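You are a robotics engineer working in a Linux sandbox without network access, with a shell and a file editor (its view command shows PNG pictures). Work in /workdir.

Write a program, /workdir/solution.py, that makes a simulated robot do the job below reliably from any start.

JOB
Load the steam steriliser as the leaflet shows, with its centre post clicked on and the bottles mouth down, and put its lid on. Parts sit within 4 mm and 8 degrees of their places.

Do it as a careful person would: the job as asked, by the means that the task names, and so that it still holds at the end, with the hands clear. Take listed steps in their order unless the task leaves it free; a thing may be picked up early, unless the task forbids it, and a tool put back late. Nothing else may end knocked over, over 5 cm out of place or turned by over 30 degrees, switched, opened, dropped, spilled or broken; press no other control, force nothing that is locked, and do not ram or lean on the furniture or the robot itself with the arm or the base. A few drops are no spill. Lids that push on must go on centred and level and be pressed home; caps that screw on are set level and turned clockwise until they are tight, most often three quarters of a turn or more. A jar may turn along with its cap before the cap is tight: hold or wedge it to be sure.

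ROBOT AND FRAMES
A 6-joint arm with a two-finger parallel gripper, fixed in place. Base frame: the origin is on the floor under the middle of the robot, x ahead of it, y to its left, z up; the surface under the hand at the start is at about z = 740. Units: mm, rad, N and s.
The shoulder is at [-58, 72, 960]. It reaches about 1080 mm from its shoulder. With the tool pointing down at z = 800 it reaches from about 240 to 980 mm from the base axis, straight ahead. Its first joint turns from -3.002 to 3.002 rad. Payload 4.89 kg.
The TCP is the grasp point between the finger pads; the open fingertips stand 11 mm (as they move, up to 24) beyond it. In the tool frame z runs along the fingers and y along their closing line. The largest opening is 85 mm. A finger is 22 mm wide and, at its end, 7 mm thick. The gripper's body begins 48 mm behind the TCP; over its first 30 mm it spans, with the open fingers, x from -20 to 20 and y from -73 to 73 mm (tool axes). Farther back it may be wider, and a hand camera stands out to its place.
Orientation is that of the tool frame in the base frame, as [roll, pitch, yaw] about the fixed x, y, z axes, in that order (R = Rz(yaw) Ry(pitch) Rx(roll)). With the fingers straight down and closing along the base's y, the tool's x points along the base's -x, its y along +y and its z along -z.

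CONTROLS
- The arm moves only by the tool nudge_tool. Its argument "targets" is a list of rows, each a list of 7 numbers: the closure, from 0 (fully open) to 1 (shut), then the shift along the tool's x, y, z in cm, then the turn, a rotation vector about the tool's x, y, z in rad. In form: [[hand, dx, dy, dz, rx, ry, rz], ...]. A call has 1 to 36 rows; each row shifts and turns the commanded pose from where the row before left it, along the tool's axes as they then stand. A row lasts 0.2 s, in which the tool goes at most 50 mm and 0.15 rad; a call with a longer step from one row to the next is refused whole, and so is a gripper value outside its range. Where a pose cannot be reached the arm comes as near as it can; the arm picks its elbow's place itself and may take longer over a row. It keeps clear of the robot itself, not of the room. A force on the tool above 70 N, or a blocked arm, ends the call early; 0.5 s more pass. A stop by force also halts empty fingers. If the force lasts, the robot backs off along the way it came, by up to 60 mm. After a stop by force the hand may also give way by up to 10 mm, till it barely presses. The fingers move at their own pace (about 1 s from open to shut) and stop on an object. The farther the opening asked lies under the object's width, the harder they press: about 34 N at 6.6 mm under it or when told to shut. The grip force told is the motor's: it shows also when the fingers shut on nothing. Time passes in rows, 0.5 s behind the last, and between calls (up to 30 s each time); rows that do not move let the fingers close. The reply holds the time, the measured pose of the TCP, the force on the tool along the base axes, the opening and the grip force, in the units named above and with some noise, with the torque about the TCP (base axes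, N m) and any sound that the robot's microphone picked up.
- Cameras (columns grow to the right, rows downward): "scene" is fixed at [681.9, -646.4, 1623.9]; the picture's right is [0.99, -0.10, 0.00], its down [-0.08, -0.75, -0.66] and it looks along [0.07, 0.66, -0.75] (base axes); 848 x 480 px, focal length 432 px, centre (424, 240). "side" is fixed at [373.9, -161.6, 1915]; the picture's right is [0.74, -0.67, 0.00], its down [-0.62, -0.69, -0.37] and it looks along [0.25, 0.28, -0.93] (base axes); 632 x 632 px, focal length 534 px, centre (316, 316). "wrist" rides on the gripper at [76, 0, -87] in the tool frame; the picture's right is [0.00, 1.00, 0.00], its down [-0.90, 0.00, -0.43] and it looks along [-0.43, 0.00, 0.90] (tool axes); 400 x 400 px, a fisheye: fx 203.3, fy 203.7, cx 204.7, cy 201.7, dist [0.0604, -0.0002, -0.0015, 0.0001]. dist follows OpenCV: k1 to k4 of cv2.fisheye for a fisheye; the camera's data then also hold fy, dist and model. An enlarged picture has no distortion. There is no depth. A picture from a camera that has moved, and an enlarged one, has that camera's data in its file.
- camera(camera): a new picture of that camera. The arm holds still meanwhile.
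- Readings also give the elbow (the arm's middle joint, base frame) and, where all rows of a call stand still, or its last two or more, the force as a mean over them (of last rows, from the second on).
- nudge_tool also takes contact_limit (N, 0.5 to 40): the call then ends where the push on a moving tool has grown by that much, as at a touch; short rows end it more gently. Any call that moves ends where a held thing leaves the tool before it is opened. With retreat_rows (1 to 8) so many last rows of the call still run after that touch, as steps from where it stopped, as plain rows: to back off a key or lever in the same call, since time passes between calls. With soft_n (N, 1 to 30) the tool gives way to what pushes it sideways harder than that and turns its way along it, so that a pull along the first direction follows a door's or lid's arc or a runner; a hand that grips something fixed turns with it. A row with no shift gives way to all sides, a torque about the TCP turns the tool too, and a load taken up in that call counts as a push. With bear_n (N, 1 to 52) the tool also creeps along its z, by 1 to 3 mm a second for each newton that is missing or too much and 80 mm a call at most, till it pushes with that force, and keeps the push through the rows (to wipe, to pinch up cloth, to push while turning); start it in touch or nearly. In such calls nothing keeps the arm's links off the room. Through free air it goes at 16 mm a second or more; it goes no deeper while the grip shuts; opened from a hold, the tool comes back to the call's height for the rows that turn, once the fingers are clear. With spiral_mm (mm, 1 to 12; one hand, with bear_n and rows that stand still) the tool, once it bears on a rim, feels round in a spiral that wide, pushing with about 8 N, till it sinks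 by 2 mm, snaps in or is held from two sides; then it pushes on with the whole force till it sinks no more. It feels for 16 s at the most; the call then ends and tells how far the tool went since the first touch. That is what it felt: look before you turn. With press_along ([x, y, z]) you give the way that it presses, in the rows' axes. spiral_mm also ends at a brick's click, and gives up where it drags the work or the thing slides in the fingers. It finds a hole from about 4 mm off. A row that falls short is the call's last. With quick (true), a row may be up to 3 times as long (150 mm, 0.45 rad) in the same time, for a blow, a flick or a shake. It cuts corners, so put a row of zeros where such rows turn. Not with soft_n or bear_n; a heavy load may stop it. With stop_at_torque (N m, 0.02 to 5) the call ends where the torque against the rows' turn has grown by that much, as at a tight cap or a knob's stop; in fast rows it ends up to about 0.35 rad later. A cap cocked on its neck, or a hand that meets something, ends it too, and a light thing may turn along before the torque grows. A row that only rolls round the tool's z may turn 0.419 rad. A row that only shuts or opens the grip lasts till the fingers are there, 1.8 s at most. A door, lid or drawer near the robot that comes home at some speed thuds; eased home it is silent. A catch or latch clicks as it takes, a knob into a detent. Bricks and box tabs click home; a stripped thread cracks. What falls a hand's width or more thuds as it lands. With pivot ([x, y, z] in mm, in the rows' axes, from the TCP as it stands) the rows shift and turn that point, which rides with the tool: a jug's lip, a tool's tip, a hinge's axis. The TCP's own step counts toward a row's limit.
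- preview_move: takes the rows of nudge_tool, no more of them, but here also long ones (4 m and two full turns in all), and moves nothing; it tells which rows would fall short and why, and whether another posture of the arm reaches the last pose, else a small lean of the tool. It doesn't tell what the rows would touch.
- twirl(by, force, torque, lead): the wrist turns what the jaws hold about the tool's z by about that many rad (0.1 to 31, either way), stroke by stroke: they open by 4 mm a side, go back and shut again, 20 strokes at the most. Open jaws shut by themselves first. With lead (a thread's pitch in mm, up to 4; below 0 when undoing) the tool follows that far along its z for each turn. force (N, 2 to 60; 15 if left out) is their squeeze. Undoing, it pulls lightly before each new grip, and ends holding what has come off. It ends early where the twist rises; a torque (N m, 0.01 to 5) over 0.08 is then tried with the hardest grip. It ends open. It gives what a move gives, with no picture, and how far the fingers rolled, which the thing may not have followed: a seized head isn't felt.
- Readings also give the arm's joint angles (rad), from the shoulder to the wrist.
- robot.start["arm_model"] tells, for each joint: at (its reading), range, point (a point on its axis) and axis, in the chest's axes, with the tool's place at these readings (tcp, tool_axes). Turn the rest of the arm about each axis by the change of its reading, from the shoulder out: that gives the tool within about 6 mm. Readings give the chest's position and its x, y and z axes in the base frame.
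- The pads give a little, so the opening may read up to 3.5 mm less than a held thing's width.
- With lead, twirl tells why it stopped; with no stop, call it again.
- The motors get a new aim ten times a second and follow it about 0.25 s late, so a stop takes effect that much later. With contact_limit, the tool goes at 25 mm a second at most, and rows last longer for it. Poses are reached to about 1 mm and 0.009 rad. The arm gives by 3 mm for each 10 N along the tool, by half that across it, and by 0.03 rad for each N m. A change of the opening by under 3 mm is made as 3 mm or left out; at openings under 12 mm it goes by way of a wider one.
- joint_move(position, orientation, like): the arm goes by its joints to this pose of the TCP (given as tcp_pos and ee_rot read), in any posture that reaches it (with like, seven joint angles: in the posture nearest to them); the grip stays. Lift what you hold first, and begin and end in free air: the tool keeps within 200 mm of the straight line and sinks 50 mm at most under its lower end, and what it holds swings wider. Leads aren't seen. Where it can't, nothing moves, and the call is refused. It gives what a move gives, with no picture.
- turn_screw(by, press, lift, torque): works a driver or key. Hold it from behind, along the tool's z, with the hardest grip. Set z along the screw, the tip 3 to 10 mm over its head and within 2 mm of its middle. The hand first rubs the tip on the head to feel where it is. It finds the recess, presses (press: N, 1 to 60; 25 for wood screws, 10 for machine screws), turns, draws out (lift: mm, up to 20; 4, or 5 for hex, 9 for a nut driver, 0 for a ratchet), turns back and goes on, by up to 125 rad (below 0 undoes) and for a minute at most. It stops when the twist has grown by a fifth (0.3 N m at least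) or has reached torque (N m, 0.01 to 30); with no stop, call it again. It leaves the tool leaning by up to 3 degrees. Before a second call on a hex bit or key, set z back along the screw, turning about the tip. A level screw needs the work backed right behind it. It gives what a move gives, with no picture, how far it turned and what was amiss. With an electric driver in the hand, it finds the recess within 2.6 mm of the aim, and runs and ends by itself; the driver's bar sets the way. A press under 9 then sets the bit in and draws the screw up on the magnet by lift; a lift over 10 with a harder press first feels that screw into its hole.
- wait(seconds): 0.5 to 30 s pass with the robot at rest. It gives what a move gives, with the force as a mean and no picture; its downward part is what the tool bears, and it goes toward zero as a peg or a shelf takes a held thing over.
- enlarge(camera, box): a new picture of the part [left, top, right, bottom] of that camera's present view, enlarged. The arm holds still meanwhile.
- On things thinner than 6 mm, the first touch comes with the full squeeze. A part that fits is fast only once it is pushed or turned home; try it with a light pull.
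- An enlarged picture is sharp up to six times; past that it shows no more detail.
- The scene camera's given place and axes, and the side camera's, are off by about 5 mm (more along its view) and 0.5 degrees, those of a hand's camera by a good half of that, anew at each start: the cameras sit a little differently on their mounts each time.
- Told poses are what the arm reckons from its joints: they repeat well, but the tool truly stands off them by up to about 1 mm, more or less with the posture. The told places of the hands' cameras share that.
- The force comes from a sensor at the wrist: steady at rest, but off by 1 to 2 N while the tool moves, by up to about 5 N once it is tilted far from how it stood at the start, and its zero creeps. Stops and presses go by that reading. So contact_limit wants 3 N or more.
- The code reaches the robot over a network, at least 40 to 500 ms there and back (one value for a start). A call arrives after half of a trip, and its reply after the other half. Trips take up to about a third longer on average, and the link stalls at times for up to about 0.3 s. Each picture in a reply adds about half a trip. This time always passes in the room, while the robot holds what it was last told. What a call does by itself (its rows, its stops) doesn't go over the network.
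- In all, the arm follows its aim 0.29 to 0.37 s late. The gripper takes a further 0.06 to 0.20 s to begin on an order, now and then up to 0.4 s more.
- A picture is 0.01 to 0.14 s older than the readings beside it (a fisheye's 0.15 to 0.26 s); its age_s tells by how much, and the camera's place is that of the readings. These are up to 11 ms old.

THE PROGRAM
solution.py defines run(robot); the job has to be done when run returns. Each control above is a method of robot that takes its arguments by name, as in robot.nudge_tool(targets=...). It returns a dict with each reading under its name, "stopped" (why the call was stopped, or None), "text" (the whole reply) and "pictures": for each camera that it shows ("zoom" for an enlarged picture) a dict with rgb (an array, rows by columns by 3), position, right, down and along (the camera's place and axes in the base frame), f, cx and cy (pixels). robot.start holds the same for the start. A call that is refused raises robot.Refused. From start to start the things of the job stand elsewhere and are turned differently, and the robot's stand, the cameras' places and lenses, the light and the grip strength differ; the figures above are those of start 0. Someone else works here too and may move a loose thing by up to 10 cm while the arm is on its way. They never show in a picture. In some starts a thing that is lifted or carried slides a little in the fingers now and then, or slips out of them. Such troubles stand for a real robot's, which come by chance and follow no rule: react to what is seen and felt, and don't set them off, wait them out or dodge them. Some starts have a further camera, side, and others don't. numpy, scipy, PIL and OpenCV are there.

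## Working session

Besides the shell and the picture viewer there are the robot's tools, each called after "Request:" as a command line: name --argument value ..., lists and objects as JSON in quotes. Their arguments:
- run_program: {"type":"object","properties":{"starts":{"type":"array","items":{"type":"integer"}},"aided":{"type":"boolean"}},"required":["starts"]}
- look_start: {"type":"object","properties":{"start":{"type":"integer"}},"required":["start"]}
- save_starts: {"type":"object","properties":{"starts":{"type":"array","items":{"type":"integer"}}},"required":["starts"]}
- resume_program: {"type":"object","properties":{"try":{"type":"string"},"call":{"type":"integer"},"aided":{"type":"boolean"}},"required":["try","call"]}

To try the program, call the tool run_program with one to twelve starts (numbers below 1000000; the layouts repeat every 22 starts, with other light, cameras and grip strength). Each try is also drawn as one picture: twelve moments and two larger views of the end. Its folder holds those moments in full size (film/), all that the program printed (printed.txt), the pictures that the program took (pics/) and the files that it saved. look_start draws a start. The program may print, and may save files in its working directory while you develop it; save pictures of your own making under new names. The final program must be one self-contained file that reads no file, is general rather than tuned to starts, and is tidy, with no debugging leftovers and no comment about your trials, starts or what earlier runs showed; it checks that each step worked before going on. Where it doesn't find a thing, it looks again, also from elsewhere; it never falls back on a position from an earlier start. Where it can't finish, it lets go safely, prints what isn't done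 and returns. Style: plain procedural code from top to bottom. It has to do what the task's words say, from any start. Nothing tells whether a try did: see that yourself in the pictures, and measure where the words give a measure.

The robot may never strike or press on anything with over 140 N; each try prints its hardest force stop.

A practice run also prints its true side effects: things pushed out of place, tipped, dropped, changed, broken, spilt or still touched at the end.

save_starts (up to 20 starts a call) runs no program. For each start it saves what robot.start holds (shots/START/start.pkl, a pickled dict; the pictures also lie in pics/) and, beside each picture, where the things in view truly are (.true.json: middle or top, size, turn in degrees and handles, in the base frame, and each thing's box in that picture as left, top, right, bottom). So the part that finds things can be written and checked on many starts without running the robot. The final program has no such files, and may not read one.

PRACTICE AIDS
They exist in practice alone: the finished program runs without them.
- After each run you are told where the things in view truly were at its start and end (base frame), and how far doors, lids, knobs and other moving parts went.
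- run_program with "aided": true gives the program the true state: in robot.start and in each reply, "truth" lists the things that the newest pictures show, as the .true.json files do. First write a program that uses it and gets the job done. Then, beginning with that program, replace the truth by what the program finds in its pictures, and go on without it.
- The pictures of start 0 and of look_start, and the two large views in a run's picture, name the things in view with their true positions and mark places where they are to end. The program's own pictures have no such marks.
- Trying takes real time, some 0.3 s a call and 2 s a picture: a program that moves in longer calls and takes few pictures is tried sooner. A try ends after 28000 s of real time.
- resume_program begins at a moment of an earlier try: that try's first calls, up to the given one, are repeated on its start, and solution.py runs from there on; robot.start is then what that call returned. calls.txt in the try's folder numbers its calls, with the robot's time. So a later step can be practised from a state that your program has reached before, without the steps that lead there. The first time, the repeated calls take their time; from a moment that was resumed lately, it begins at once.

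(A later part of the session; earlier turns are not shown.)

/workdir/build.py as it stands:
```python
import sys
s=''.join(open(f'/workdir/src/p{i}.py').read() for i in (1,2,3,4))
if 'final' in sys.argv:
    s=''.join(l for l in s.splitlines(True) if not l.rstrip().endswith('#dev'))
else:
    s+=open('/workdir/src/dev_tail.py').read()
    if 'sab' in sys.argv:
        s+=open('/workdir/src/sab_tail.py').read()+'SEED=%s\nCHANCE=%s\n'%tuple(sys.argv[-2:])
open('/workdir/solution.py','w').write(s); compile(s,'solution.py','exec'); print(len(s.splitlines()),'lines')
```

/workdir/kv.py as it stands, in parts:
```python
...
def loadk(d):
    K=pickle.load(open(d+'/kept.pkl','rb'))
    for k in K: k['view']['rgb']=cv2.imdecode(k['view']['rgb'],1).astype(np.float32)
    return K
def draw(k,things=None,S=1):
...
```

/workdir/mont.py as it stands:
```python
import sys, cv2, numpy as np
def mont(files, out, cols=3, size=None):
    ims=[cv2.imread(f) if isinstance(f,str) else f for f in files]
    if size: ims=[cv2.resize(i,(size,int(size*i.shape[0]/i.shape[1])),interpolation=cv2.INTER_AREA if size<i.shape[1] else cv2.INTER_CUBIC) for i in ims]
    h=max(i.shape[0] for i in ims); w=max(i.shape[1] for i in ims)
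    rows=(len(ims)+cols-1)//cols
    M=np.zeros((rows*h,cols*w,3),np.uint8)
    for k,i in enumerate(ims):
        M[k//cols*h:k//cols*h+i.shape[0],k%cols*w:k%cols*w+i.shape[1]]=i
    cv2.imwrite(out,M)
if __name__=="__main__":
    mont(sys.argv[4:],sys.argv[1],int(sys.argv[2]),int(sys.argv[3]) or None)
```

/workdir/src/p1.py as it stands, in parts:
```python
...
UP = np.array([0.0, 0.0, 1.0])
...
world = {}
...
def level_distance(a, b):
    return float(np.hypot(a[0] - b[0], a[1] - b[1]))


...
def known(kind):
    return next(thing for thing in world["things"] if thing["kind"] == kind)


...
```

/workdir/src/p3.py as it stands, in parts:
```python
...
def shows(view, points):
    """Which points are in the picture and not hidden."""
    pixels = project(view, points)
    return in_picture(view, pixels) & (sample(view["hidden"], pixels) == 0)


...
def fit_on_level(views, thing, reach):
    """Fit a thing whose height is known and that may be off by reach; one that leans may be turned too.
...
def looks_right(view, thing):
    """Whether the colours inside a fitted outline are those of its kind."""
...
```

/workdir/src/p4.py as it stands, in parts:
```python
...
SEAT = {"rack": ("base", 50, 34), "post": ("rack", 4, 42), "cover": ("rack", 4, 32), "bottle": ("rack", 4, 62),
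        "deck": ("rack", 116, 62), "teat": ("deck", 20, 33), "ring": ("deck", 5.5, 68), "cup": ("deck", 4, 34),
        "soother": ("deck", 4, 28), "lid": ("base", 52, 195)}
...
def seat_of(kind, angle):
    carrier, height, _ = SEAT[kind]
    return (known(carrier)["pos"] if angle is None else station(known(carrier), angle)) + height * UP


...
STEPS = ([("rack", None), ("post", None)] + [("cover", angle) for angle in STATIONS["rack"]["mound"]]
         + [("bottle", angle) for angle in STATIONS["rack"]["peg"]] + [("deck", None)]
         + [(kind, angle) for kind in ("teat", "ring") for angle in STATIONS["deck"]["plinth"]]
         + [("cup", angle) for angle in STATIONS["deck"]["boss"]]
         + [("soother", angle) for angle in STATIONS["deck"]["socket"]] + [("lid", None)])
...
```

Request:
run_program --starts '[0,1,3,4,10,13]' --aided true

```text
start 0: the program ran to its end; ended at 1219 s after 388 calls; force stops 0; side effects: st ring1 is still touched; picture: runs/018_start0/film.png
truly, at the start (base frame, mm): steriliser base middle [629.0, 134.0, 772.0], turned -45.0 degrees; bottle rack middle [405.0, 256.0, 763.0], turned -33.0 degrees; teat deck middle [709.0, -144.0, 756.0], turned 53.0 degrees; steriliser lid middle [1096.0, -6.0, 845.0], turned -132.0 degrees; washed bottle middle [539.0, 379.0, 793.0], turned 121.0 degrees; washed cover middle [191.0, 384.0, 764.0], turned -112.0 degrees; washed teat middle [459.0, 33.0, 758.0], turned 117.0 degrees; washed ring middle [854.0, -356.0, 750.0], turned -117.0 degrees; washed bottle middle [554.0, 541.0, 793.0], turned 174.0 degrees; washed cover middle [386.0, 469.0, 764.0], turned 66.0 degrees; washed teat middle [537.0, 13.0, 758.0], turned -169.0 degrees; washed ring middle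 [1016.0, -212.0, 750.0], turned -133.0 degrees; washed bottle middle [431.0, 565.0, 793.0], turned -148.0 degrees; washed cover middle [359.0, 633.0, 764.0], turned 154.0 degrees; washed teat middle [589.0, -48.0, 758.0], turned 147.0 degrees; washed ring middle [760.0, 239.0, 750.0], turned 160.0 degrees
truly, at the end (base frame, mm): steriliser base middle [629.0, 134.0, 772.0], turned -45.0 degrees; bottle rack middle [628.0, 135.0, 813.0], turned -71.0 degrees; teat deck middle [628.0, 136.0, 922.0], turned 43.0 degrees; steriliser lid middle [1096.0, -6.0, 845.0], turned -132.0 degrees; washed bottle middle [615.0, 76.0, 847.0], turned 112.0 degrees; washed cover middle [674.0, 95.0, 818.0], turned -47.0 degrees; washed teat middle [586.0, 180.0, 944.0], turned 121.0 degrees; washed ring middle [586.0, 180.0, 922.0], turned -118.0 degrees; washed bottle middle [684.0, 155.0, 847.0], turned 140.0 degrees; washed cover middle [570.0, 116.0, 818.0], turned 25.0 degrees; washed teat middle [611.0, 76.0, 944.0], turned 107.0 degrees; washed ring middle [1015.0, -212.0, 780.0], turned -133.0 degrees; washed bottle middle [581.0, 176.0, 847.0], turned 159.0 degrees; washed cover middle [641.0, 195.0, 818.0], turned -44.0 degrees; washed teat middle [688.0, 150.0, 944.0], turned -90.0 degrees; washed ring middle [611.0, 77.0, 922.0], turned -165.0 degrees
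The teat mended in 151
The teat mended in 308
CRASH Traceback (most recent call last):
cpu 75 t 1218.6

start 1: the program ran to its end; ended at 655 s after 179 calls; force stops 0; side effects: st bottle0 is still touched; picture: runs/018_start1/film.png
truly, at the start (base frame, mm): steriliser base middle [596.0, 89.0, 772.0], turned -43.0 degrees; bottle rack middle [337.0, 186.0, 763.0], turned 49.0 degrees; teat deck middle [675.0, -176.0, 756.0], turned 135.0 degrees; steriliser lid middle [1087.0, 35.0, 845.0], turned 98.0 degrees; washed bottle middle [526.0, 389.0, 793.0], turned 134.0 degrees; washed cover middle [236.0, 422.0, 764.0], turned -24.0 degrees; washed teat middle [462.0, -9.0, 758.0], turned 150.0 degrees; washed ring middle [851.0, -152.0, 750.0], turned 40.0 degrees; washed bottle middle [537.0, 501.0, 793.0], turned -167.0 degrees; washed cover middle [202.0, 317.0, 764.0], turned -83.0 degrees; washed teat middle [502.0, 224.0, 758.0], turned 113.0 degrees; washed ring middle [909.0, -266.0, 750.0], turned 174.0 degrees; washed bottle middle [406.0, 508.0, 793.0], turned -117.0 degrees; washed cover middle [410.0, 362.0, 764.0], turned -76.0 degrees; washed teat middle [804.0, -55.0, 758.0], turned -25.0 degrees; washed ring middle [803.0, 118.0, 750.0], turned 4.0 degrees
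truly, at the end (base frame, mm): steriliser base middle [596.0, 89.0, 772.0], turned -43.0 degrees; bottle rack middle [596.0, 90.0, 813.0], turned 25.0 degrees; teat deck middle [675.0, -176.0, 756.0], turned 135.0 degrees; steriliser lid middle [1087.0, 35.0, 845.0], turned 98.0 degrees; washed bottle middle [527.0, 389.0, 822.0], turned 135.0 degrees; washed cover middle [621.0, 35.0, 818.0], turned 16.0 degrees; washed teat middle [462.0, -9.0, 758.0], turned 150.0 degrees; washed ring middle [851.0, -152.0, 750.0], turned 40.0 degrees; washed bottle middle [537.0, 501.0, 793.0], turned -167.0 degrees; washed cover middle [630.0, 141.0, 818.0], turned 40.0 degrees; washed teat middle [502.0, 224.0, 758.0], turned 113.0 degrees; washed ring middle [909.0, -266.0, 750.0], turned 174.0 degrees; washed bottle middle [406.0, 508.0, 793.0], turned -117.0 degrees; washed cover middle [534.0, 95.0, 818.0], turned -163.0 degrees; washed teat middle [804.0, -55.0, 758.0], turned -25.0 degrees; washed ring middle [803.0, 118.0, 750.0], turned 4.0 degrees
The cover mended in 278
CRASH Traceback (most recent call last):
cpu 101 t 654.1

start 3: the program ran to its end; ended at 1770 s after 524 calls; force stops 0; side effects: none; picture: runs/018_start3/film.png
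truly, at the start (base frame, mm): steriliser base middle [665.0, 170.0, 772.0], turned -45.0 degrees; bottle rack middle [352.0, 264.0, 763.0], turned -113.0 degrees; teat deck middle [794.0, -91.0, 756.0], turned -38.0 degrees; steriliser lid middle [1094.0, -8.0, 845.0], turned -20.0 degrees; washed bottle middle [518.0, 402.0, 793.0], turned 108.0 degrees; washed cover middle [385.0, 499.0, 764.0], turned 41.0 degrees; washed teat middle [618.0, 4.0, 758.0], turned 179.0 degrees; washed ring middle [871.0, -289.0, 750.0], turned 86.0 degrees; washed bottle middle [584.0, 465.0, 793.0], turned -175.0 degrees; washed cover middle [582.0, 325.0, 764.0], turned -143.0 degrees; washed teat middle [491.0, 111.0, 758.0], turned -46.0 degrees; washed ring middle [858.0, 70.0, 750.0], turned -161.0 degrees; washed bottle middle [459.0, 626.0, 793.0], turned -120.0 degrees; washed cover middle [306.0, 555.0, 764.0], turned -24.0 degrees; washed teat middle [534.0, -16.0, 758.0], turned -36.0 degrees; washed ring middle [858.0, 205.0, 750.0], turned 139.0 degrees
truly, at the end (base frame, mm): steriliser base middle [665.0, 170.0, 772.0], turned -45.0 degrees; bottle rack middle [665.0, 171.0, 813.0], turned -139.0 degrees; teat deck middle [665.0, 171.0, 922.0], turned -18.0 degrees; steriliser lid middle [665.0, 171.0, 897.0], turned -3.0 degrees; washed bottle middle [604.0, 160.0, 847.0], turned 86.0 degrees; washed cover middle [625.0, 217.0, 818.0], turned -61.0 degrees; washed teat middle [706.0, 125.0, 944.0], turned -171.0 degrees; washed ring middle [606.0, 159.0, 922.0], turned 133.0 degrees; washed bottle middle [684.0, 229.0, 847.0], turned 127.0 degrees; washed cover middle [645.0, 113.0, 818.0], turned -75.0 degrees; washed teat middle [684.0, 230.0, 944.0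], turned -40.0 degrees; washed ring middle [685.0, 230.0, 922.0], turned -108.0 degrees; washed bottle middle [704.0, 126.0, 847.0], turned 120.0 degrees; washed cover middle [725.0, 182.0, 818.0], turned 113.0 degrees; washed teat middle [606.0, 159.0, 944.0], turned -19.0 degrees; washed ring middle [706.0, 126.0, 922.0], turned 121.0 degrees
The bottle mended in 188
The ring mended in 112
The cup mended in 126
The soother mended in 114
The steriliser is loaded and its lid is on.
cpu 114 t 1769.8

start 4: the program ran to its end; ended at 2522 s after 761 calls; force stops 0; side effects: none; picture: runs/018_start4/film.png
truly, at the start (base frame, mm): steriliser base middle [700.0, 205.0, 772.0], turned -45.0 degrees; bottle rack middle [440.0, 307.0, 763.0], turned 55.0 degrees; teat deck middle [854.0, -57.0, 756.0], turned 138.0 degrees; steriliser lid middle [1122.0, 28.0, 845.0], turned 43.0 degrees; washed bottle middle [720.0, 428.0, 793.0], turned 141.0 degrees; washed cover middle [457.0, 638.0, 764.0], turned 1.0 degrees; washed teat middle [576.0, 408.0, 758.0], turned 172.0 degrees; washed ring middle [962.0, -234.0, 750.0], turned 180.0 degrees; washed bottle middle [529.0, 517.0, 793.0], turned -144.0 degrees; washed cover middle [329.0, 444.0, 764.0], turned 122.0 degrees; washed teat middle [605.0, 60.0, 758.0], turned 123.0 degrees; washed ring middle [1074.0, -152.0, 750.0], turned 77.0 degrees; washed bottle middle [596.0, 585.0, 793.0], turned -136.0 degrees; washed cover middle [207.0, 392.0, 764.0], turned -52.0 degrees; washed teat middle [675.0, 7.0, 758.0], turned 159.0 degrees; washed ring middle [928.0, 134.0, 750.0], turned -77.0 degrees
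truly, at the end (base frame, mm): steriliser base middle [700.0, 205.0, 772.0], turned -45.0 degrees; bottle rack middle [698.0, 205.0, 813.0], turned 34.0 degrees; teat deck middle [698.0, 206.0, 922.0], turned 153.0 degrees; steriliser lid middle [701.0, 206.0, 897.0], turned 59.0 degrees; washed bottle middle [671.0, 151.0, 847.0], turned -110.0 degrees; washed cover middle [640.0, 201.0, 818.0], turned 57.0 degrees; washed teat middle [670.0, 152.0, 944.0], turned 149.0 degrees; washed ring middle [760.0, 209.0, 922.0], turned -172.0 degrees; washed bottle middle [664.0, 256.0, 847.0], turned 160.0 degrees; washed cover middle [732.0, 155.0, 818.0], turned -171.0 degrees; washed teat middle [759.0, 208.0, 944.0], turned -154.0 degrees; washed ring middle [665.0, 258.0, 922.0], turned -124.0 degrees; washed bottle middle [759.0, 209.0, 847.0], turned -168.0 degrees; washed cover middle [724.0, 261.0, 818.0], turned 124.0 degrees; washed teat middle [666.0, 257.0, 944.0], turned -174.0 degrees; washed ring middle [671.0, 153.0, 922.0], turned -41.0 degrees
The cover mended in 129
The step FAILED the bottle can't be got onto its place
The teat mended in 80
The ring mended in 220
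The soother mended in 112
The steriliser is loaded and its lid is on.
cpu 491 t 2521.6

start 10: the program ran to its end; ended at 2202 s after 702 calls; force stops 0; side effects: none; picture: runs/018_start10/film.png
truly, at the start (base frame, mm): steriliser base middle [594.0, 99.0, 772.0], turned -45.0 degrees; bottle rack middle [307.0, 244.0, 763.0], turned 137.0 degrees; teat deck middle [701.0, -164.0, 756.0], turned -135.0 degrees; steriliser lid middle [1085.0, -25.0, 845.0], turned 28.0 degrees; washed bottle middle [571.0, 339.0, 793.0], turned 138.0 degrees; washed cover middle [190.0, 479.0, 764.0], turned -150.0 degrees; washed teat middle [365.0, 107.0, 758.0], turned -3.0 degrees; washed ring middle [786.0, -389.0, 750.0], turned -24.0 degrees; washed bottle middle [446.0, 433.0, 793.0], turned -179.0 degrees; washed cover middle [527.0, 615.0, 764.0], turned 43.0 degrees; washed teat middle [440.0, -29.0, 758.0], turned 157.0 degrees; washed ring middle [877.0, -220.0, 750.0], turned 13.0 degrees; washed bottle middle [313.0, 487.0, 793.0], turned -136.0 degrees; washed cover middle [524.0, 483.0, 764.0], turned -114.0 degrees; washed teat middle [530.0, -74.0, 758.0], turned 26.0 degrees; washed ring middle [793.0, 22.0, 750.0], turned 58.0 degrees
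truly, at the end (base frame, mm): steriliser base middle [594.0, 99.0, 772.0], turned -45.0 degrees; bottle rack middle [594.0, 97.0, 813.0], turned 101.0 degrees; teat deck middle [594.0, 97.0, 922.0], turned -139.0 degrees; steriliser lid middle [595.0, 99.0, 897.0], turned 40.0 degrees; washed bottle middle [535.0, 84.0, 847.0], turned -14.0 degrees; washed cover middle [554.0, 143.0, 818.0], turned 86.0 degrees; washed teat middle [534.0, 86.0, 944.0], turned 59.0 degrees; washed ring middle [614.0, 155.0, 922.0], turned 58.0 degrees; washed bottle middle [634.0, 52.0, 847.0], turned 122.0 degrees; washed cover middle [654.0, 110.0, 818.0], turned 128.0 degrees; washed teat middle [614.0, 155.0, 944.0], turned -179.0 degrees; washed ring middle [633.0, 51.0, 922.0], turned -3.0 degrees; washed bottle middle [613.0, 155.0, 847.0], turned -174.0 degrees; washed cover middle [575.0, 38.0, 818.0], turned 123.0 degrees; washed teat middle [634.0, 51.0, 944.0], turned 41.0 degrees; washed ring middle [534.0, 86.0, 922.0], turned -45.0 degrees
The cover mended in 200
The bottle mended in 822
The bottle mended in 101
The teat mended in 65
The soother mended in 91
The steriliser is loaded and its lid is on.
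cpu 277 t 2202.2

start 13: the program ran to its end; ended at 3853 s after 1160 calls; force stops 0; side effects: none; picture: runs/018_start13/film.png
truly, at the start (base frame, mm): steriliser base middle [693.0, 229.0, 772.0], turned -48.0 degrees; bottle rack middle [398.0, 322.0, 763.0], turned -122.0 degrees; teat deck middle [832.0, -25.0, 756.0], turned -47.0 degrees; steriliser lid middle [1075.0, 85.0, 845.0], turned 159.0 degrees; washed bottle middle [488.0, 486.0, 793.0], turned 117.0 degrees; washed cover middle [289.0, 444.0, 764.0], turned -94.0 degrees; washed teat middle [544.0, 118.0, 758.0], turned 131.0 degrees; washed ring middle [956.0, -216.0, 750.0], turned -88.0 degrees; washed bottle middle [562.0, 605.0, 793.0], turned -155.0 degrees; washed cover middle [182.0, 518.0, 764.0], turned 14.0 degrees; washed teat middle [642.0, -48.0, 758.0], turned 19.0 degrees; washed ring middle [1001.0, -111.0, 750.0], turned 170.0 degrees; washed bottle middle [486.0, 658.0, 793.0], turned -150.0 degrees; washed cover middle [311.0, 542.0, 764.0], turned -48.0 degrees; washed teat middle [592.0, 48.0, 758.0], turned 177.0 degrees; washed ring middle [872.0, 153.0, 750.0], turned -33.0 degrees
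truly, at the end (base frame, mm): steriliser base middle [693.0, 229.0, 772.0], turned -48.0 degrees; bottle rack middle [694.0, 228.0, 813.0], turned -161.0 degrees; teat deck middle [694.0, 227.0, 922.0], turned -37.0 degrees; steriliser lid middle [693.0, 229.0, 897.0], turned 174.0 degrees; washed bottle middle [736.0, 274.0, 847.0], turned 87.0 degrees; washed cover middle [752.0, 215.0, 818.0], turned 138.0 degrees; washed teat middle [731.0, 276.0, 944.0], turned 150.0 degrees; washed ring middle [634.0, 235.0, 922.0], turned -57.0 degrees; washed bottle middle [195.0, 85.0, 72.0], turned -72.0 degrees; washed cover middle [673.0, 285.0, 818.0], turned -126.0 degrees; washed teat middle [717.0, 171.0, 944.0], turned 41.0 degrees; washed ring middle [717.0, 170.0, 922.0], turned 149.0 degrees; washed bottle middle [632.0, 240.0, 847.0], turned -4.0 degrees; washed cover middle [654.0, 183.0, 818.0], turned -154.0 degrees; washed teat middle [634.0, 235.0, 944.0], turned -163.0 degrees; washed ring middle [730.0, 275.0, 922.0], turned 59.0 degrees
The cover mended in 140
The step FAILED the bottle can't be found
The step FAILED the bottle can't be found
The ring mended in 175
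The cup mended in 140
The steriliser is loaded and its lid is on.
cpu 839 t 3853.4
```

```bash
cd /workdir; tail -32 runs/018_start0/log.txt | cut -c1-200; echo ======; tail -22 runs/018_start1/log.txt | cut -c1-200
```

```text
  File "solution.py", line 1801, in load
    _load(kind, angle)
    ~~~~~^^^^^^^^^^^^^
  File "solution.py", line 1680, in load
    move_part(kind, angle, unsure)
    ~~~~~~~~~^^^^^^^^^^^^^^^^^^^^^
  File "solution.py", line 1653, in move_part
    set_down(angle, bool(amiss))
    ~~~~~~~~^^^^^^^^^^^^^^^^^^^^
  File "solution.py", line 1562, in set_down
    travel(raised(seating_pose(world["held"], seat_of(kind, angle), yaw), lift))
    ~~~~~~^^^^^^^^^^^^^^^^^^^^^^^^^^^^^^^^^^^^^^^^^^^^^^^^^^^^^^^^^^^^^^^^^^^^^^
  File "solution.py", line 521, in travel
    follow([*itertools.chain(*(eased(leg, 30 if world["held"] else 46) for leg in legs)), goal])
    ~~~~~~^^^^^^^^^^^^^^^^^^^^^^^^^^^^^^^^^^^^^^^^^^^^^^^^^^^^^^^^^^^^^^^^^^^^^^^^^^^^^^^^^^^^^^
  File "solution.py", line 415, in follow
    reply = send(steps + [[0] * 6] * 2, **options)
  File "solution.py", line 391, in send
    reply = take_reading(world["robot"].nudge_tool(targets=rows[first:first + 36], **options))
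                         ~~~~~~~~~~~~~~~~~~~~~~~~~^^^^^^^^^^^^^^^^^^^^^^^^^^^^^^^^^^^^^^^^^^^
  File "solution.py", line 1795, in call
    return inner(**k)
  File "solution.py", line 1755, in call
    out = getattr(self.r, name)(**k)
    return self._answer()
           ~~~~~~~~~~~~^^
Refused: the rows must be a list of 1 to 36 entries

cpu 75 t 1218.6
======
    travel(raised(seating_pose(world["held"], seat_of(kind, angle), yaw), lift))
    ~~~~~~^^^^^^^^^^^^^^^^^^^^^^^^^^^^^^^^^^^^^^^^^^^^^^^^^^^^^^^^^^^^^^^^^^^^^^
  File "solution.py", line 521, in travel
    follow([*itertools.chain(*(eased(leg, 30 if world["held"] else 46) for leg in legs)), goal])
    ~~~~~~^^^^^^^^^^^^^^^^^^^^^^^^^^^^^^^^^^^^^^^^^^^^^^^^^^^^^^^^^^^^^^^^^^^^^^^^^^^^^^^^^^^^^^
  File "solution.py", line 415, in follow
    reply = send(steps + [[0] * 6] * 2, **options)
  File "solution.py", line 391, in send
    reply = take_reading(world["robot"].nudge_tool(targets=rows[first:first + 36], **options))
                         ~~~~~~~~~~~~~~~~~~~~~~~~~^^^^^^^^^^^^^^^^^^^^^^^^^^^^^^^^^^^^^^^^^^^
  File "solution.py", line 1795, in call
    return inner(**k)
  File "solution.py", line 1755, in call
    out = getattr(self.r, name)(**k)
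    return self._answer()
           ~~~~~~~~~~~~^^
Refused: the rows must be a list of 1 to 36 entries

cpu 101 t 654.1
```

```bash
cd /workdir; awk '/SABOTAGE bottle/{f=1} f{print} /step FAILED/{exit}' runs/018_start4/log.txt | grep -v truth-err | cut -c1-170 | head -90
```

```text
SABOTAGE bottle 28 36
LOST bottle [761. 210. 924.] 184 78.4 0.1
the bottle slipped out of the fingers; trying again
   refit cup [1.1 1.3 0. ] 0.96 1.0
   refit soother [0.2 1.1 0. ] 0.99 1.0
   fit bottle [953. 307. 767.] 90 0 0.32 [1, 1, 1]
   fit bottle [952. 142. 767.] 90 0 0.29 [0, 0, 0]
   fit bottle [873. 408. 793.] 180 0 0.37 [1, 0, 0]
   fit bottle [880. 145. 767.] 90 0 0.27 [0, 1, 0]
   refit cup [-0.  -1.4  0. ] 0.97 1.0
   refit soother [ 0.4 -1.   0. ] 1.0 1.0
   refit soother [ 2.5 -0.3  0. ] 0.99 1.0
   fit bottle [955. 308. 767.] 90 0 0.48 [1, 1, 1]
   fit bottle [882. 390. 767.] 90 0 0.46 [0, 0, 0]
   fit bottle [925. 135. 793.] 180 0 0.31 [0, 0, 0]
   fit bottle [913. 154. 804.] 155 5 0.39 [0, 0, 0]
   refit ring [-0.2  0.1  0. ] 0.99 1.0
   refit soother [-0.8  0.3  0. ] 0.99 1.0
   refit soother [-0.9  0.4  0. ] 0.98 1.0
   fit bottle [951. 305. 767.] 90 0 0.38 [1, 1, 1]
   fit bottle [924. 133. 793.] 180 0 0.31 [0, 0, 0]
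   fit bottle [875. 137. 767.] 90 0 0.25 [1, 1, 1]
   fit bottle [1073. -105.  844.] 0 0 0.41 [0]
   refit cup [0.2 0.6 0. ] 0.98 1.0
   fit bottle [942. 324. 767.] 90 0 0.35 [1, 1, 1]
   fit bottle [905. 416. 767.] 90 0 0.37 [1, 0, 1]
   fit bottle [773. 563. 767.] 90 0 0.27 [0, 0, 0]
   fit bottle [904. 149. 767.] 90 0 0.35 [0]
   refit ring [ 2.1 -0.5  0. ] 0.97 1.0
   refit ring [0.3 0.  0. ] 0.98 1.0
   fit bottle [1050. -154.  844.] 0 0 0.26 [0, 0, 0]
   fit bottle [ 987. -215.  767.] 90 0 0.26 [0, 0, 0]
   fit bottle [1104. -138.  767.] 90 0 0.27 [0, 0, 0]
   fit bottle [ 959. -269.  767.] 90 0 0.24 [0, 0, 0]
   refit ring [-0.8  0.1  0. ] 0.99 1.0
   refit ring [-1.2 -0.1  0. ] 1.0 1.0
   fit bottle [1069. -151.  793.] 180 0 0.32 [0, 0, 0]
   fit bottle [ 958. -233.  793.] 180 0 0.32 [0, 0, 0]
   fit bottle [1047. -159.  844.] 0 0 0.35 [0, 0, 0]
   fit bottle [ 930. -220.  798.] 145 0 0.34 [0, 0, 0]
bottle 90 direct 0.2 [0.58 0.   0.   0.  ] 816.1
  sight bottle [0.1 0.5 0. ] 0.72 1.0
  gripped bottle True 51.5 22.7 [-0.  -0.2 -0.6]
short: False [719.9  429.1  861.6    0.57  -0.    -0.  ] [759.5  208.4  964.5    0.29   0.01   0.  ] [759.28 209.58 947.4    0.29  -0.01   0.  ]
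the hand didn't get where it should; trying again
  aside [389.42 307.16 831.4    0.75  -0.01   0.  ] 0
short: False [759.5  208.4  964.5    0.29   0.01   0.  ] [386.9  306.7  841.3    0.75  -0.01   0.01] [389.42 307.16 856.4    0.75  -0.01   0.  ]
the hand didn't get where it should; trying again
  aside [414.41 263.87 831.4    0.64  -0.01   0.  ] 0
bottle 90 direct 0.2 [0.64 0.   0.   0.  ] 884.3
  sight bottle [1.  0.7 0. ] 1.0 1.0
  gripped bottle True 50.8 21.6 [ 0.2 -0.2 -0.2]
short: False [416.   264.2  861.7    0.64   0.     0.  ] [760.6  208.8  964.5   -0.76   0.01   0.01] [759.43 209.62 947.8   -0.76   0.     0.  ]
the hand didn't get where it should; trying again
  aside [414.53 263.97 831.8    0.64   0.     0.  ] 0
short: False [760.6  208.8  964.5   -0.76   0.01   0.01] [412.1  263.9  842.8    0.64  -0.01   0.01] [414.53 263.97 856.8    0.64   0.     0.  ]
the hand didn't get where it should; trying again
  aside [414.53 350.57 831.8    0.78   0.     0.  ] 0
bottle 90 direct 1.1 [ 0.83 -0.15  0.    0.  ] 933.1
  sight bottle [0.1 0.4 0. ] 1.0 1.0
  gripped bottle True 50.8 21.0 [-0.2  0.1  0.5]
short: False [528.9  517.4  863.8    0.83  -0.15  -0.01] [761.3  210.4  966.7    1.08  -0.15  -0.01] [759.6  209.95 949.9    1.08  -0.15   0.  ]
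the hand didn't get where it should; trying again
  aside [595.99 585.35 833.9    0.83  -0.15   0.  ] 0
short: False [761.3  210.4  966.7    1.08  -0.15  -0.01] [594.4  585.5  845.2    0.83  -0.16   0.01] [595.99 585.35 858.9    0.83  -0.15   0.  ]
the hand didn't get where it should; trying again
  aside [528.68 516.15 833.9    0.83  -0.15   0.  ] 0
bottle 90 direct 2.5 [ 0.78 -0.6   0.    0.  ] 982.0
  sight bottle [0.8 1.7 0. ] 1.0 1.0
  gripped bottle True 50.8 23.5 [ 0.1 -0.4 -0. ]
short: False [417.7  354.7  864.4    0.78  -0.61   0.  ] [761.3  204.   959.3   -1.15  -0.61   0.01] [761.02 206.08 950.7   -1.15  -0.61   0.  ]
the hand didn't get where it should; trying again
  aside [417.3  353.3  834.7    0.78  -0.61   0.  ] 0
short: False [761.3  204.   959.3   -1.15  -0.61   0.01] [416.   353.6  851.3    0.77  -0.61   0.  ] [417.3  353.3  859.7    0.78  -0.61   0.  ]
the hand didn't get where it should; trying again
  aside [442.55 309.71 834.7    0.68  -0.61   0.  ] 0
bottle 90 direct 2.8 [ 0.68 -0.3   0.    0.  ] 1034.0
  sight bottle [2.5 3.5 0. ] 0.14 1.0
the bottle isn't where it was; trying again
   fit bottle [521. 367. 767.] 90 0 0.7 [1, 1, 1]
found bottle [521. 367. 767.] 90 0
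   fit bottle [524. 516. 844.] 0 0 0.88 [1, 1]
   fit bottle [517. 512. 844.] 0 0 0.32 [1, 1, 1]
   fit bottle [517. 375. 767.] 90 0 0.38 [1, 1, 1]
   refit bottle [-3.6 -0.6  0. ] 0.95 1.0
   refit teat [1.7 2.1 0. ] 0.81 1.0
   refit bottle [-0.3  0.1  0. ] 0.98 1.0
   refit bottle [-0.6  0.5  0. ] 0.7 1.0
   refit teat [-0.5  0.2  0. ] 0.81 1.0
   fit bottle [749. 222. 844.] 155 46 0.65 [0]
```

```bash
cd /workdir; awk '/SABOTAGE bottle/{f=1} f{print} /mended in 822/{exit}' runs/018_start10/log.txt | grep -v truth-err | grep -v refit | cut -c1-150 | head -70; grep -h -A1 SABO runs/018_start*/log.txt | grep LOST; cat kv.py
```

```text
SABOTAGE bottle 24 31
  NOTE 703.2 heard: thud
LOST bottle [531.  96. 876.] 135 78.4 0.1
the bottle slipped out of the fingers; trying again
   fit bottle [751.  15. 844.] 0 0 0.4 [0, 0, 0]
   fit bottle [540.  84. 767.] 90 0 0.37 [0, 0, 0]
   fit bottle [797. -27. 767.] 90 0 0.42 [0, 0]
   fit bottle [775. 291. 767.] 90 0 0.39 [1, 1]
   fit bottle [790.  21. 793.] 180 0 0.41 [0, 0, 0]
   fit bottle [869. 201. 844.] 0 0 0.59 []
   fit bottle [817.  69. 767.] 90 0 0.38 [0, 0, 1]
   fit bottle [735.  47. 767.] 90 0 0.38 [0, 0, 0]
   fit bottle [867. 206. 767.] 90 0 0.32 [1, 1, 1]
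   fit bottle [799.  25. 767.] 90 0 0.39 [0, 0, 0]
   fit bottle [820. 272. 793.] 180 0 0.33 [1, 1, 1]
   fit bottle [793.   3. 793.] 180 0 0.6 [0]
   fit bottle [ 874. -219.  793.] 180 0 0.39 [0, 0, 1]
   fit bottle [ 798. -356.  767.] 90 0 0.4 [0, 0, 0]
   fit bottle [ 779. -409.  793.] 180 0 0.53 [1]
   fit bottle [ 821. -197.  767.] 90 0 0.42 [0, 0, 0]
   fit bottle [865. 211. 767.] 90 0 0.31 [1, 1, 1]
   fit bottle [828. 300. 767.] 90 0 0.3 [0, 0, 1]
   fit bottle [798.  59. 844.] 0 0 0.61 [0]
   fit bottle [809.  34. 844.] 0 0 0.49 [0]
bottle 210 direct 0.2 [0.84 0.   0.   0.  ] 1062.9
  sight bottle [ 1.  -0.2  0. ] 1.0 1.0
  gripped bottle True 52.4 13.6 [0.2 0.6 0.6]
miss [-0.014  0.573  1.295  0.002 -0.003  0.007]
short: False [445.8  432.7  861.4    0.84  -0.01  -0.  ] [532.4   96.   962.3    0.2    0.01  -0.01] [532.29  96.39 948.6    0.2   -0.     0.  ]
the hand didn't get where it should; trying again
  aside [312.18 486.8  832.6    1.09  -0.     0.  ] 0
short: False [532.4   96.   962.3    0.2    0.01  -0.01] [309.6  487.9  849.     1.09  -0.     0.01] [312.18 486.8  857.6    1.09  -0.     0.  ]
the hand didn't get where it should; trying again
  aside [281.52 287.24 832.6    0.91  -0.     0.  ] 0
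bottle 210 direct 0.2 [0.91 0.   0.   0.  ] 1134.9
  sight bottle [-2.  -2.2  0. ] 0.99 1.0
  gripped bottle True 51.5 12.7 [ 0.4 -0.  -0.7]
short: False [279.3  284.2  862.     0.92  -0.    -0.  ] [533.9   96.4  959.6   -0.84   0.     0.01] [531.9   96.12 947.3   -0.85  -0.     0.  ]
the hand didn't get where it should; trying again
  aside [281.32 286.98 831.3    0.91  -0.     0.  ] 0
short: False [533.9   96.4  959.6   -0.84   0.     0.01] [279.4  287.2  846.3    0.91  -0.01   0.01] [281.32 286.98 856.3    0.91  -0.     0.  ]
the hand didn't get where it should; trying again
  aside [331.33 286.96 831.3    0.81  -0.     0.  ] 0
bottle 210 direct 0.8 [0.81 0.   0.   0.  ] 1181.2
  sight bottle [-4.  -2.6  0. ] 0.38 1.0
the bottle isn't where it was; trying again
   fit bottle [283. 246. 767.] 90 0 0.74 [1, 1, 1]
found bottle [283. 246. 767.] 90 0
   fit bottle [283. 246. 767.] 90 0 0.73 [1, 1, 1]
   fit bottle [601.  82. 767.] 90 0 0.61 [0]
   fit bottle [560. 110. 767.] 90 0 0.57 [0]
   fit bottle [534. 149. 839.] 43 47 0.58 [0]
   fit bottle [282. 246. 767.] 90 0 0.79 [1, 1, 1]
   fit bottle [241. 256. 767.] 90 0 0.33 [0, 0, 0]
   fit bottle [789.  22. 793.] 180 0 0.42 [0, 0, 0]
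   fit bottle [866. 200. 767.] 90 0 0.45 [1, 1]
   fit bottle [816.  11. 767.] 90 0 0.39 [0, 0, 0]
   fit bottle [584.  22. 844.] 0 0 0.4 [0, 0, 0]
   fit bottle [535.  84. 857.] 178 63 0.61 [1, 1, 1]
found bottle [535.  84. 857.] 178 63
bottle 210 aside 6.6 [-1.4  -1.35  0.    0.  ] 1295.3
  sight bottle [-1.1 -2.5  0. ] 0.29 1.0
  gripped bottle True 52.4 12.7 [-0.   0.5  0.1]
  aside [318.37 482.97 775.    -0.48   0.26   0.  ] 90
bottle 210 aside 0.2 [2.67 0.75 0.   0.  ] 1359.0
  sight bottle [0.5 7.3 0. ] 0.48 1.0
the bottle isn't where it was; trying again
   fit bottle [324. 485. 767.] 90 0 0.65 [1, 1, 1]
   fit bottle [324. 485. 767.] 90 0 0.63 [1, 1, 1]
   fit bottle [305. 495. 767.] 90 0 0.52 [1, 1, 1]
LOST teat [ 626.  132. 1018.] 260 52.0 0.0
LOST cover [592. 173. 907.] 167 78.1 0.0
LOST bottle [289. 297. 768.] 26 78.4 0.0
LOST teat [533.  86. 959.] 219 54.2 0.1
LOST soother [828.  55. 775.] 35 47.7 0.0
LOST cover [628. 384. 830.] 90 78.3 0.1
LOST bottle [717. 283. 916.] 176 78.9 0.0
LOST ring [730. 274. 982.] 242 77.7 0.1
LOST soother [753. 212. 941.] 201 48.4 0.2
LOST bottle [761. 210. 924.] 184 78.4 0.1
LOST teat [759. 210. 959.] 219 53.9 0.1
# view kept pictures: python3 kv.py rundir tag[:kind] cols size [slice]
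exec(open('/workdir/solution.py').read())
import sys
from mont import mont
np.set_printoptions(suppress=True, linewidth=200)
def loadk(d):
    K=pickle.load(open(d+'/kept.pkl','rb'))
    for k in K: k['view']['rgb']=cv2.imdecode(k['view']['rgb'],1).astype(np.float32)
    return K
def draw(k,things=None,S=1):
    v=k['view']; im=cv2.resize(v['rgb'].astype(np.uint8),None,fx=S,fy=S)[...,::-1].copy()
    for t,col in zip(things or [k['thing']],((0,0,255),(0,255,255),(255,0,255))):
        if t is None: continue
        if 'holes' in t and k['tag'] in('carrier','tray'): pts=t['holes'][1]
        else:
            P=outline(shown(t),t['pos'],t['axis'],v['eye'])[0]; pts=project(v,P[shows(v,P)]) if shows(v,P).any() else []
        for p in pts: cv2.circle(im,tuple(int(round((a+.5)*S-.5)) for a in p),1,col,-1)
    cv2.putText(im,f"{k['tag']} {k['t']:.0f}",(3,14),0,0.5,(255,255,0),1)
    return im
if __name__=='__main__':
    K=loadk(sys.argv[1]); tags=sys.argv[2].split(',')
    sel=[k for k in K if any(k['tag']==t.split(':')[0] and (':' not in t or (k['thing'] or {}).get('kind')==t.split(':')[1]) for t in tags)]
    if len(sys.argv)>5: sel=eval('sel['+sys.argv[5]+']') if ':' in sys.argv[5] else [sel[i] for i in eval(sys.argv[5])]
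    mont([draw(k) for k in sel],'tmp/s.png',int(sys.argv[3]),int(sys.argv[4]))
```

```bash
cd /workdir; python3 build.py; python3 - <<'E'
import sys; sys.argv=['x']
exec(open('kv.py').read().split("if __name__")[0])
ims=[]
for d,t0 in (('runs/018_start10',703),('runs/018_start4',560)):
    K=loadk(d); S=[k for k in K if k['tag']=='search' and k['step'][0]=='bottle'][:3]
    print([k['t'] for k in S], S[0]['view']['rgb'].shape)
    ims+=[draw(k) for k in S]
mont(ims,'tmp/s.png',3,500)
E
```

```text
1774 lines
[710.7, 719.1, 731.2] (400, 400, 3)
[462.1, 468.8, 480.3] (400, 400, 3)
```

View /workdir/tmp/s.png

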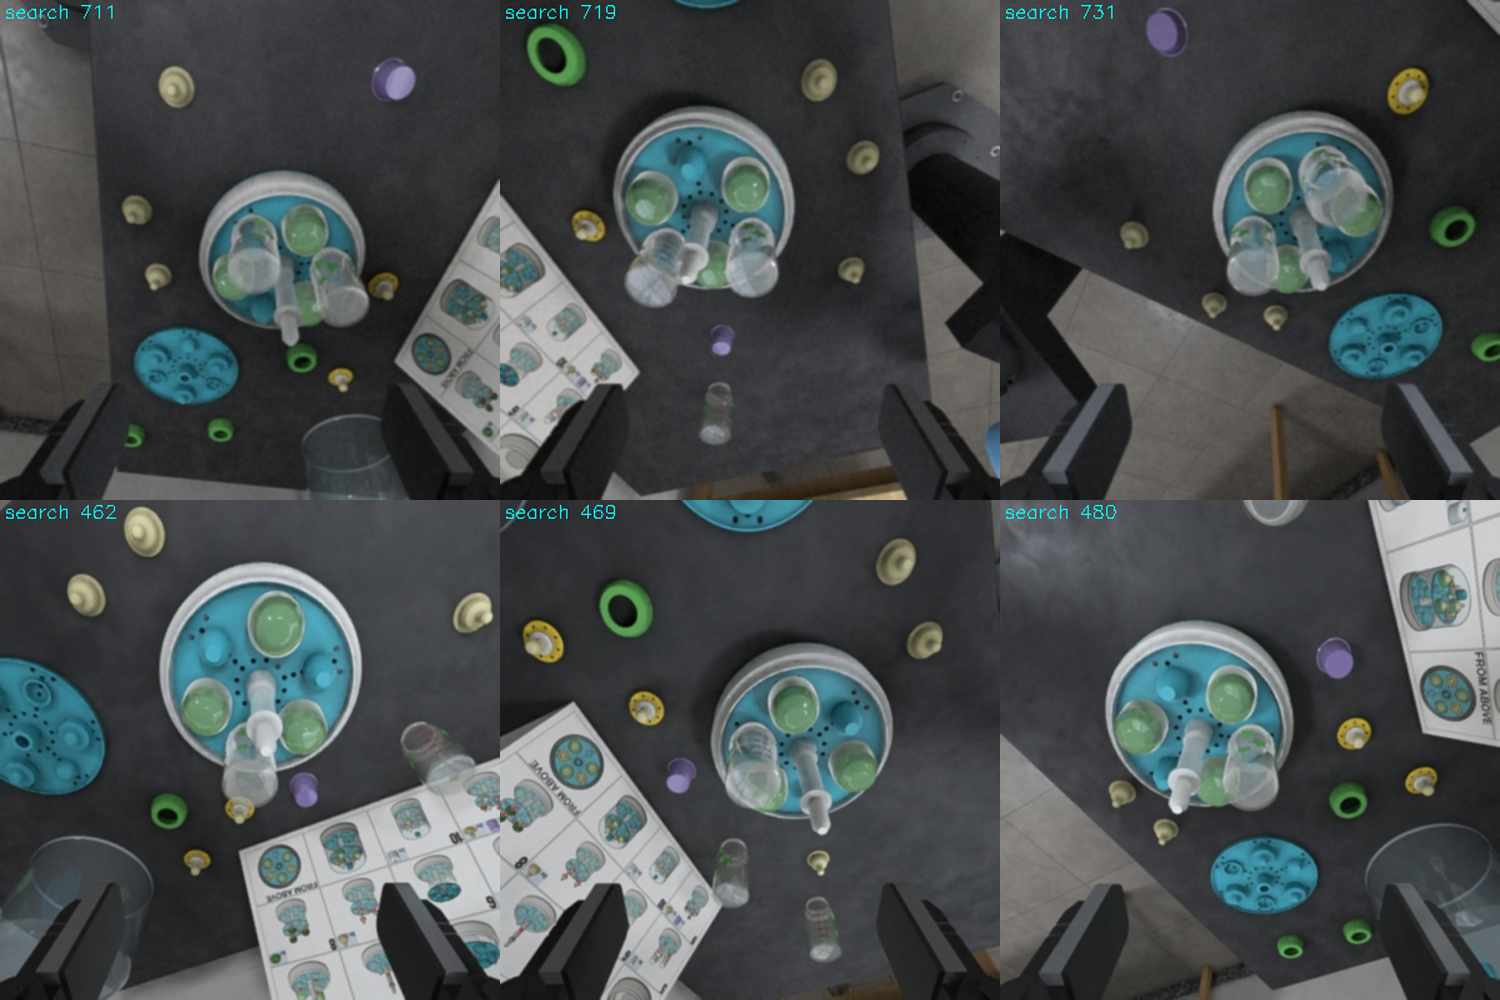

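```bash
cd /workdir; cat > t31.py <<'E'
import sys,glob,collections; sys.argv=['x']
exec(open('kv.py').read().split("if __name__")[0])
R=collections.defaultdict(list)
for d in sorted(glob.glob('runs/018_*')+glob.glob('runs/017_*')):
    try: K=loadk(d)
    except Exception: continue
    S=[k for k in K if k['tag']=='search']; n=0
    for i in range(0,len(S)-2,3):
        tri=S[i:i+3]; things=tri[0]['things']; world['things']=things
        if not any('placed' in t for t in things): continue
        c=known('base')['pos']
        if not all(shows(k['view'],(c+100*UP)[None])[0] for k in tri): continue
        n+=1
        if n>6: break
        views=[k['view'] for k in tri]; truth=sum([k['truth'] or [] for k in tri],[])
        for kind,angle in STEPS:
            if kind in('rack','post','lid','deck') or not any(t['kind']==SEAT[kind][0] and 'placed' in t for t in things): continue
            if SEAT[kind][0]=='rack' and any(t['kind']=='deck' and 'placed' in t for t in things): continue
            seat=seat_of(kind,angle)
            f=fit_on_level(views,{'kind':kind,'pos':seat,'axis':UP},5)
            occ=any(t['kind']==kind and 'placed' in t and np.linalg.norm(t['pos']-seat)<8 for t in things)
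            tocc=any(t['name'].endswith(kind) and level_distance(t['centre'],seat)<8 and t['centre'][2]>800 for t in truth)
            ok=sum(looks_right(v,f) for v in views)
            R[kind,'placed' if occ else 'truth' if tocc else 'empty'].append((round(float(f['support']),2),int(ok)))
for k in sorted(R):
    v=sorted(R[k]); print(k,len(v),v[-6:] if k[1]=='empty' else v[:8])
E
timeout 570 python3 t31.py
```

```text
('bottle', 'empty') 71 [(0.29, 0), (0.3, 0), (0.3, 0), (0.33, 1), (0.35, 0), (0.73, 3)]
('bottle', 'placed') 7 [(0.11, 0), (0.13, 0), (0.18, 0), (0.58, 3), (0.71, 2), (0.74, 3), (0.86, 3)]
('bottle', 'truth') 6 [(0.0, 0), (0.63, 3), (0.75, 3), (0.8, 3), (0.81, 3), (0.86, 3)]
('cover', 'empty') 22 [(0.36, 0), (0.38, 0), (0.42, 0), (0.42, 0), (0.42, 0), (0.42, 0)]
('cover', 'placed') 46 [(0.0, 3), (0.35, 1), (0.35, 1), (0.38, 0), (0.47, 3), (0.53, 3), (0.57, 0), (0.58, 3)]
('cover', 'truth') 16 [(0.8, 3), (0.81, 3), (0.83, 3), (0.84, 3), (0.84, 3), (0.85, 3), (0.86, 3), (0.86, 3)]
('cup', 'empty') 45 [(0.35, 0), (0.35, 0), (0.36, 0), (0.36, 0), (0.38, 0), (0.39, 0)]
('cup', 'placed') 3 [(0.83, 0), (0.85, 0), (0.94, 2)]
('ring', 'empty') 135 [(0.2, 0), (0.2, 0), (0.21, 0), (0.22, 0), (0.23, 0), (0.25, 0)]
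('ring', 'placed') 9 [(0.0, 0), (0.0, 1), (0.62, 0), (0.69, 0), (0.78, 0), (0.79, 0), (0.82, 0), (0.84, 0)]
('soother', 'empty') 91 [(0.49, 0), (0.5, 0), (0.51, 0), (0.51, 0), (0.52, 0), (0.59, 0)]
('soother', 'placed') 5 [(0.0, 0), (0.79, 0), (0.85, 0), (0.89, 0), (0.97, 0)]
('teat', 'empty') 48 [(0.22, 0), (0.22, 0), (0.23, 0), (0.26, 0), (0.26, 0), (1.0, 3)]
('teat', 'placed') 54 [(0.0, 0), (0.0, 1), (0.23, 0), (0.27, 0), (0.28, 0), (0.3, 0), (0.33, 0), (0.39, 2)]
('teat', 'truth') 42 [(0.84, 3), (0.92, 3), (0.95, 3), (0.95, 3), (0.96, 3), (0.96, 3), (0.96, 3), (0.96, 3)]
```

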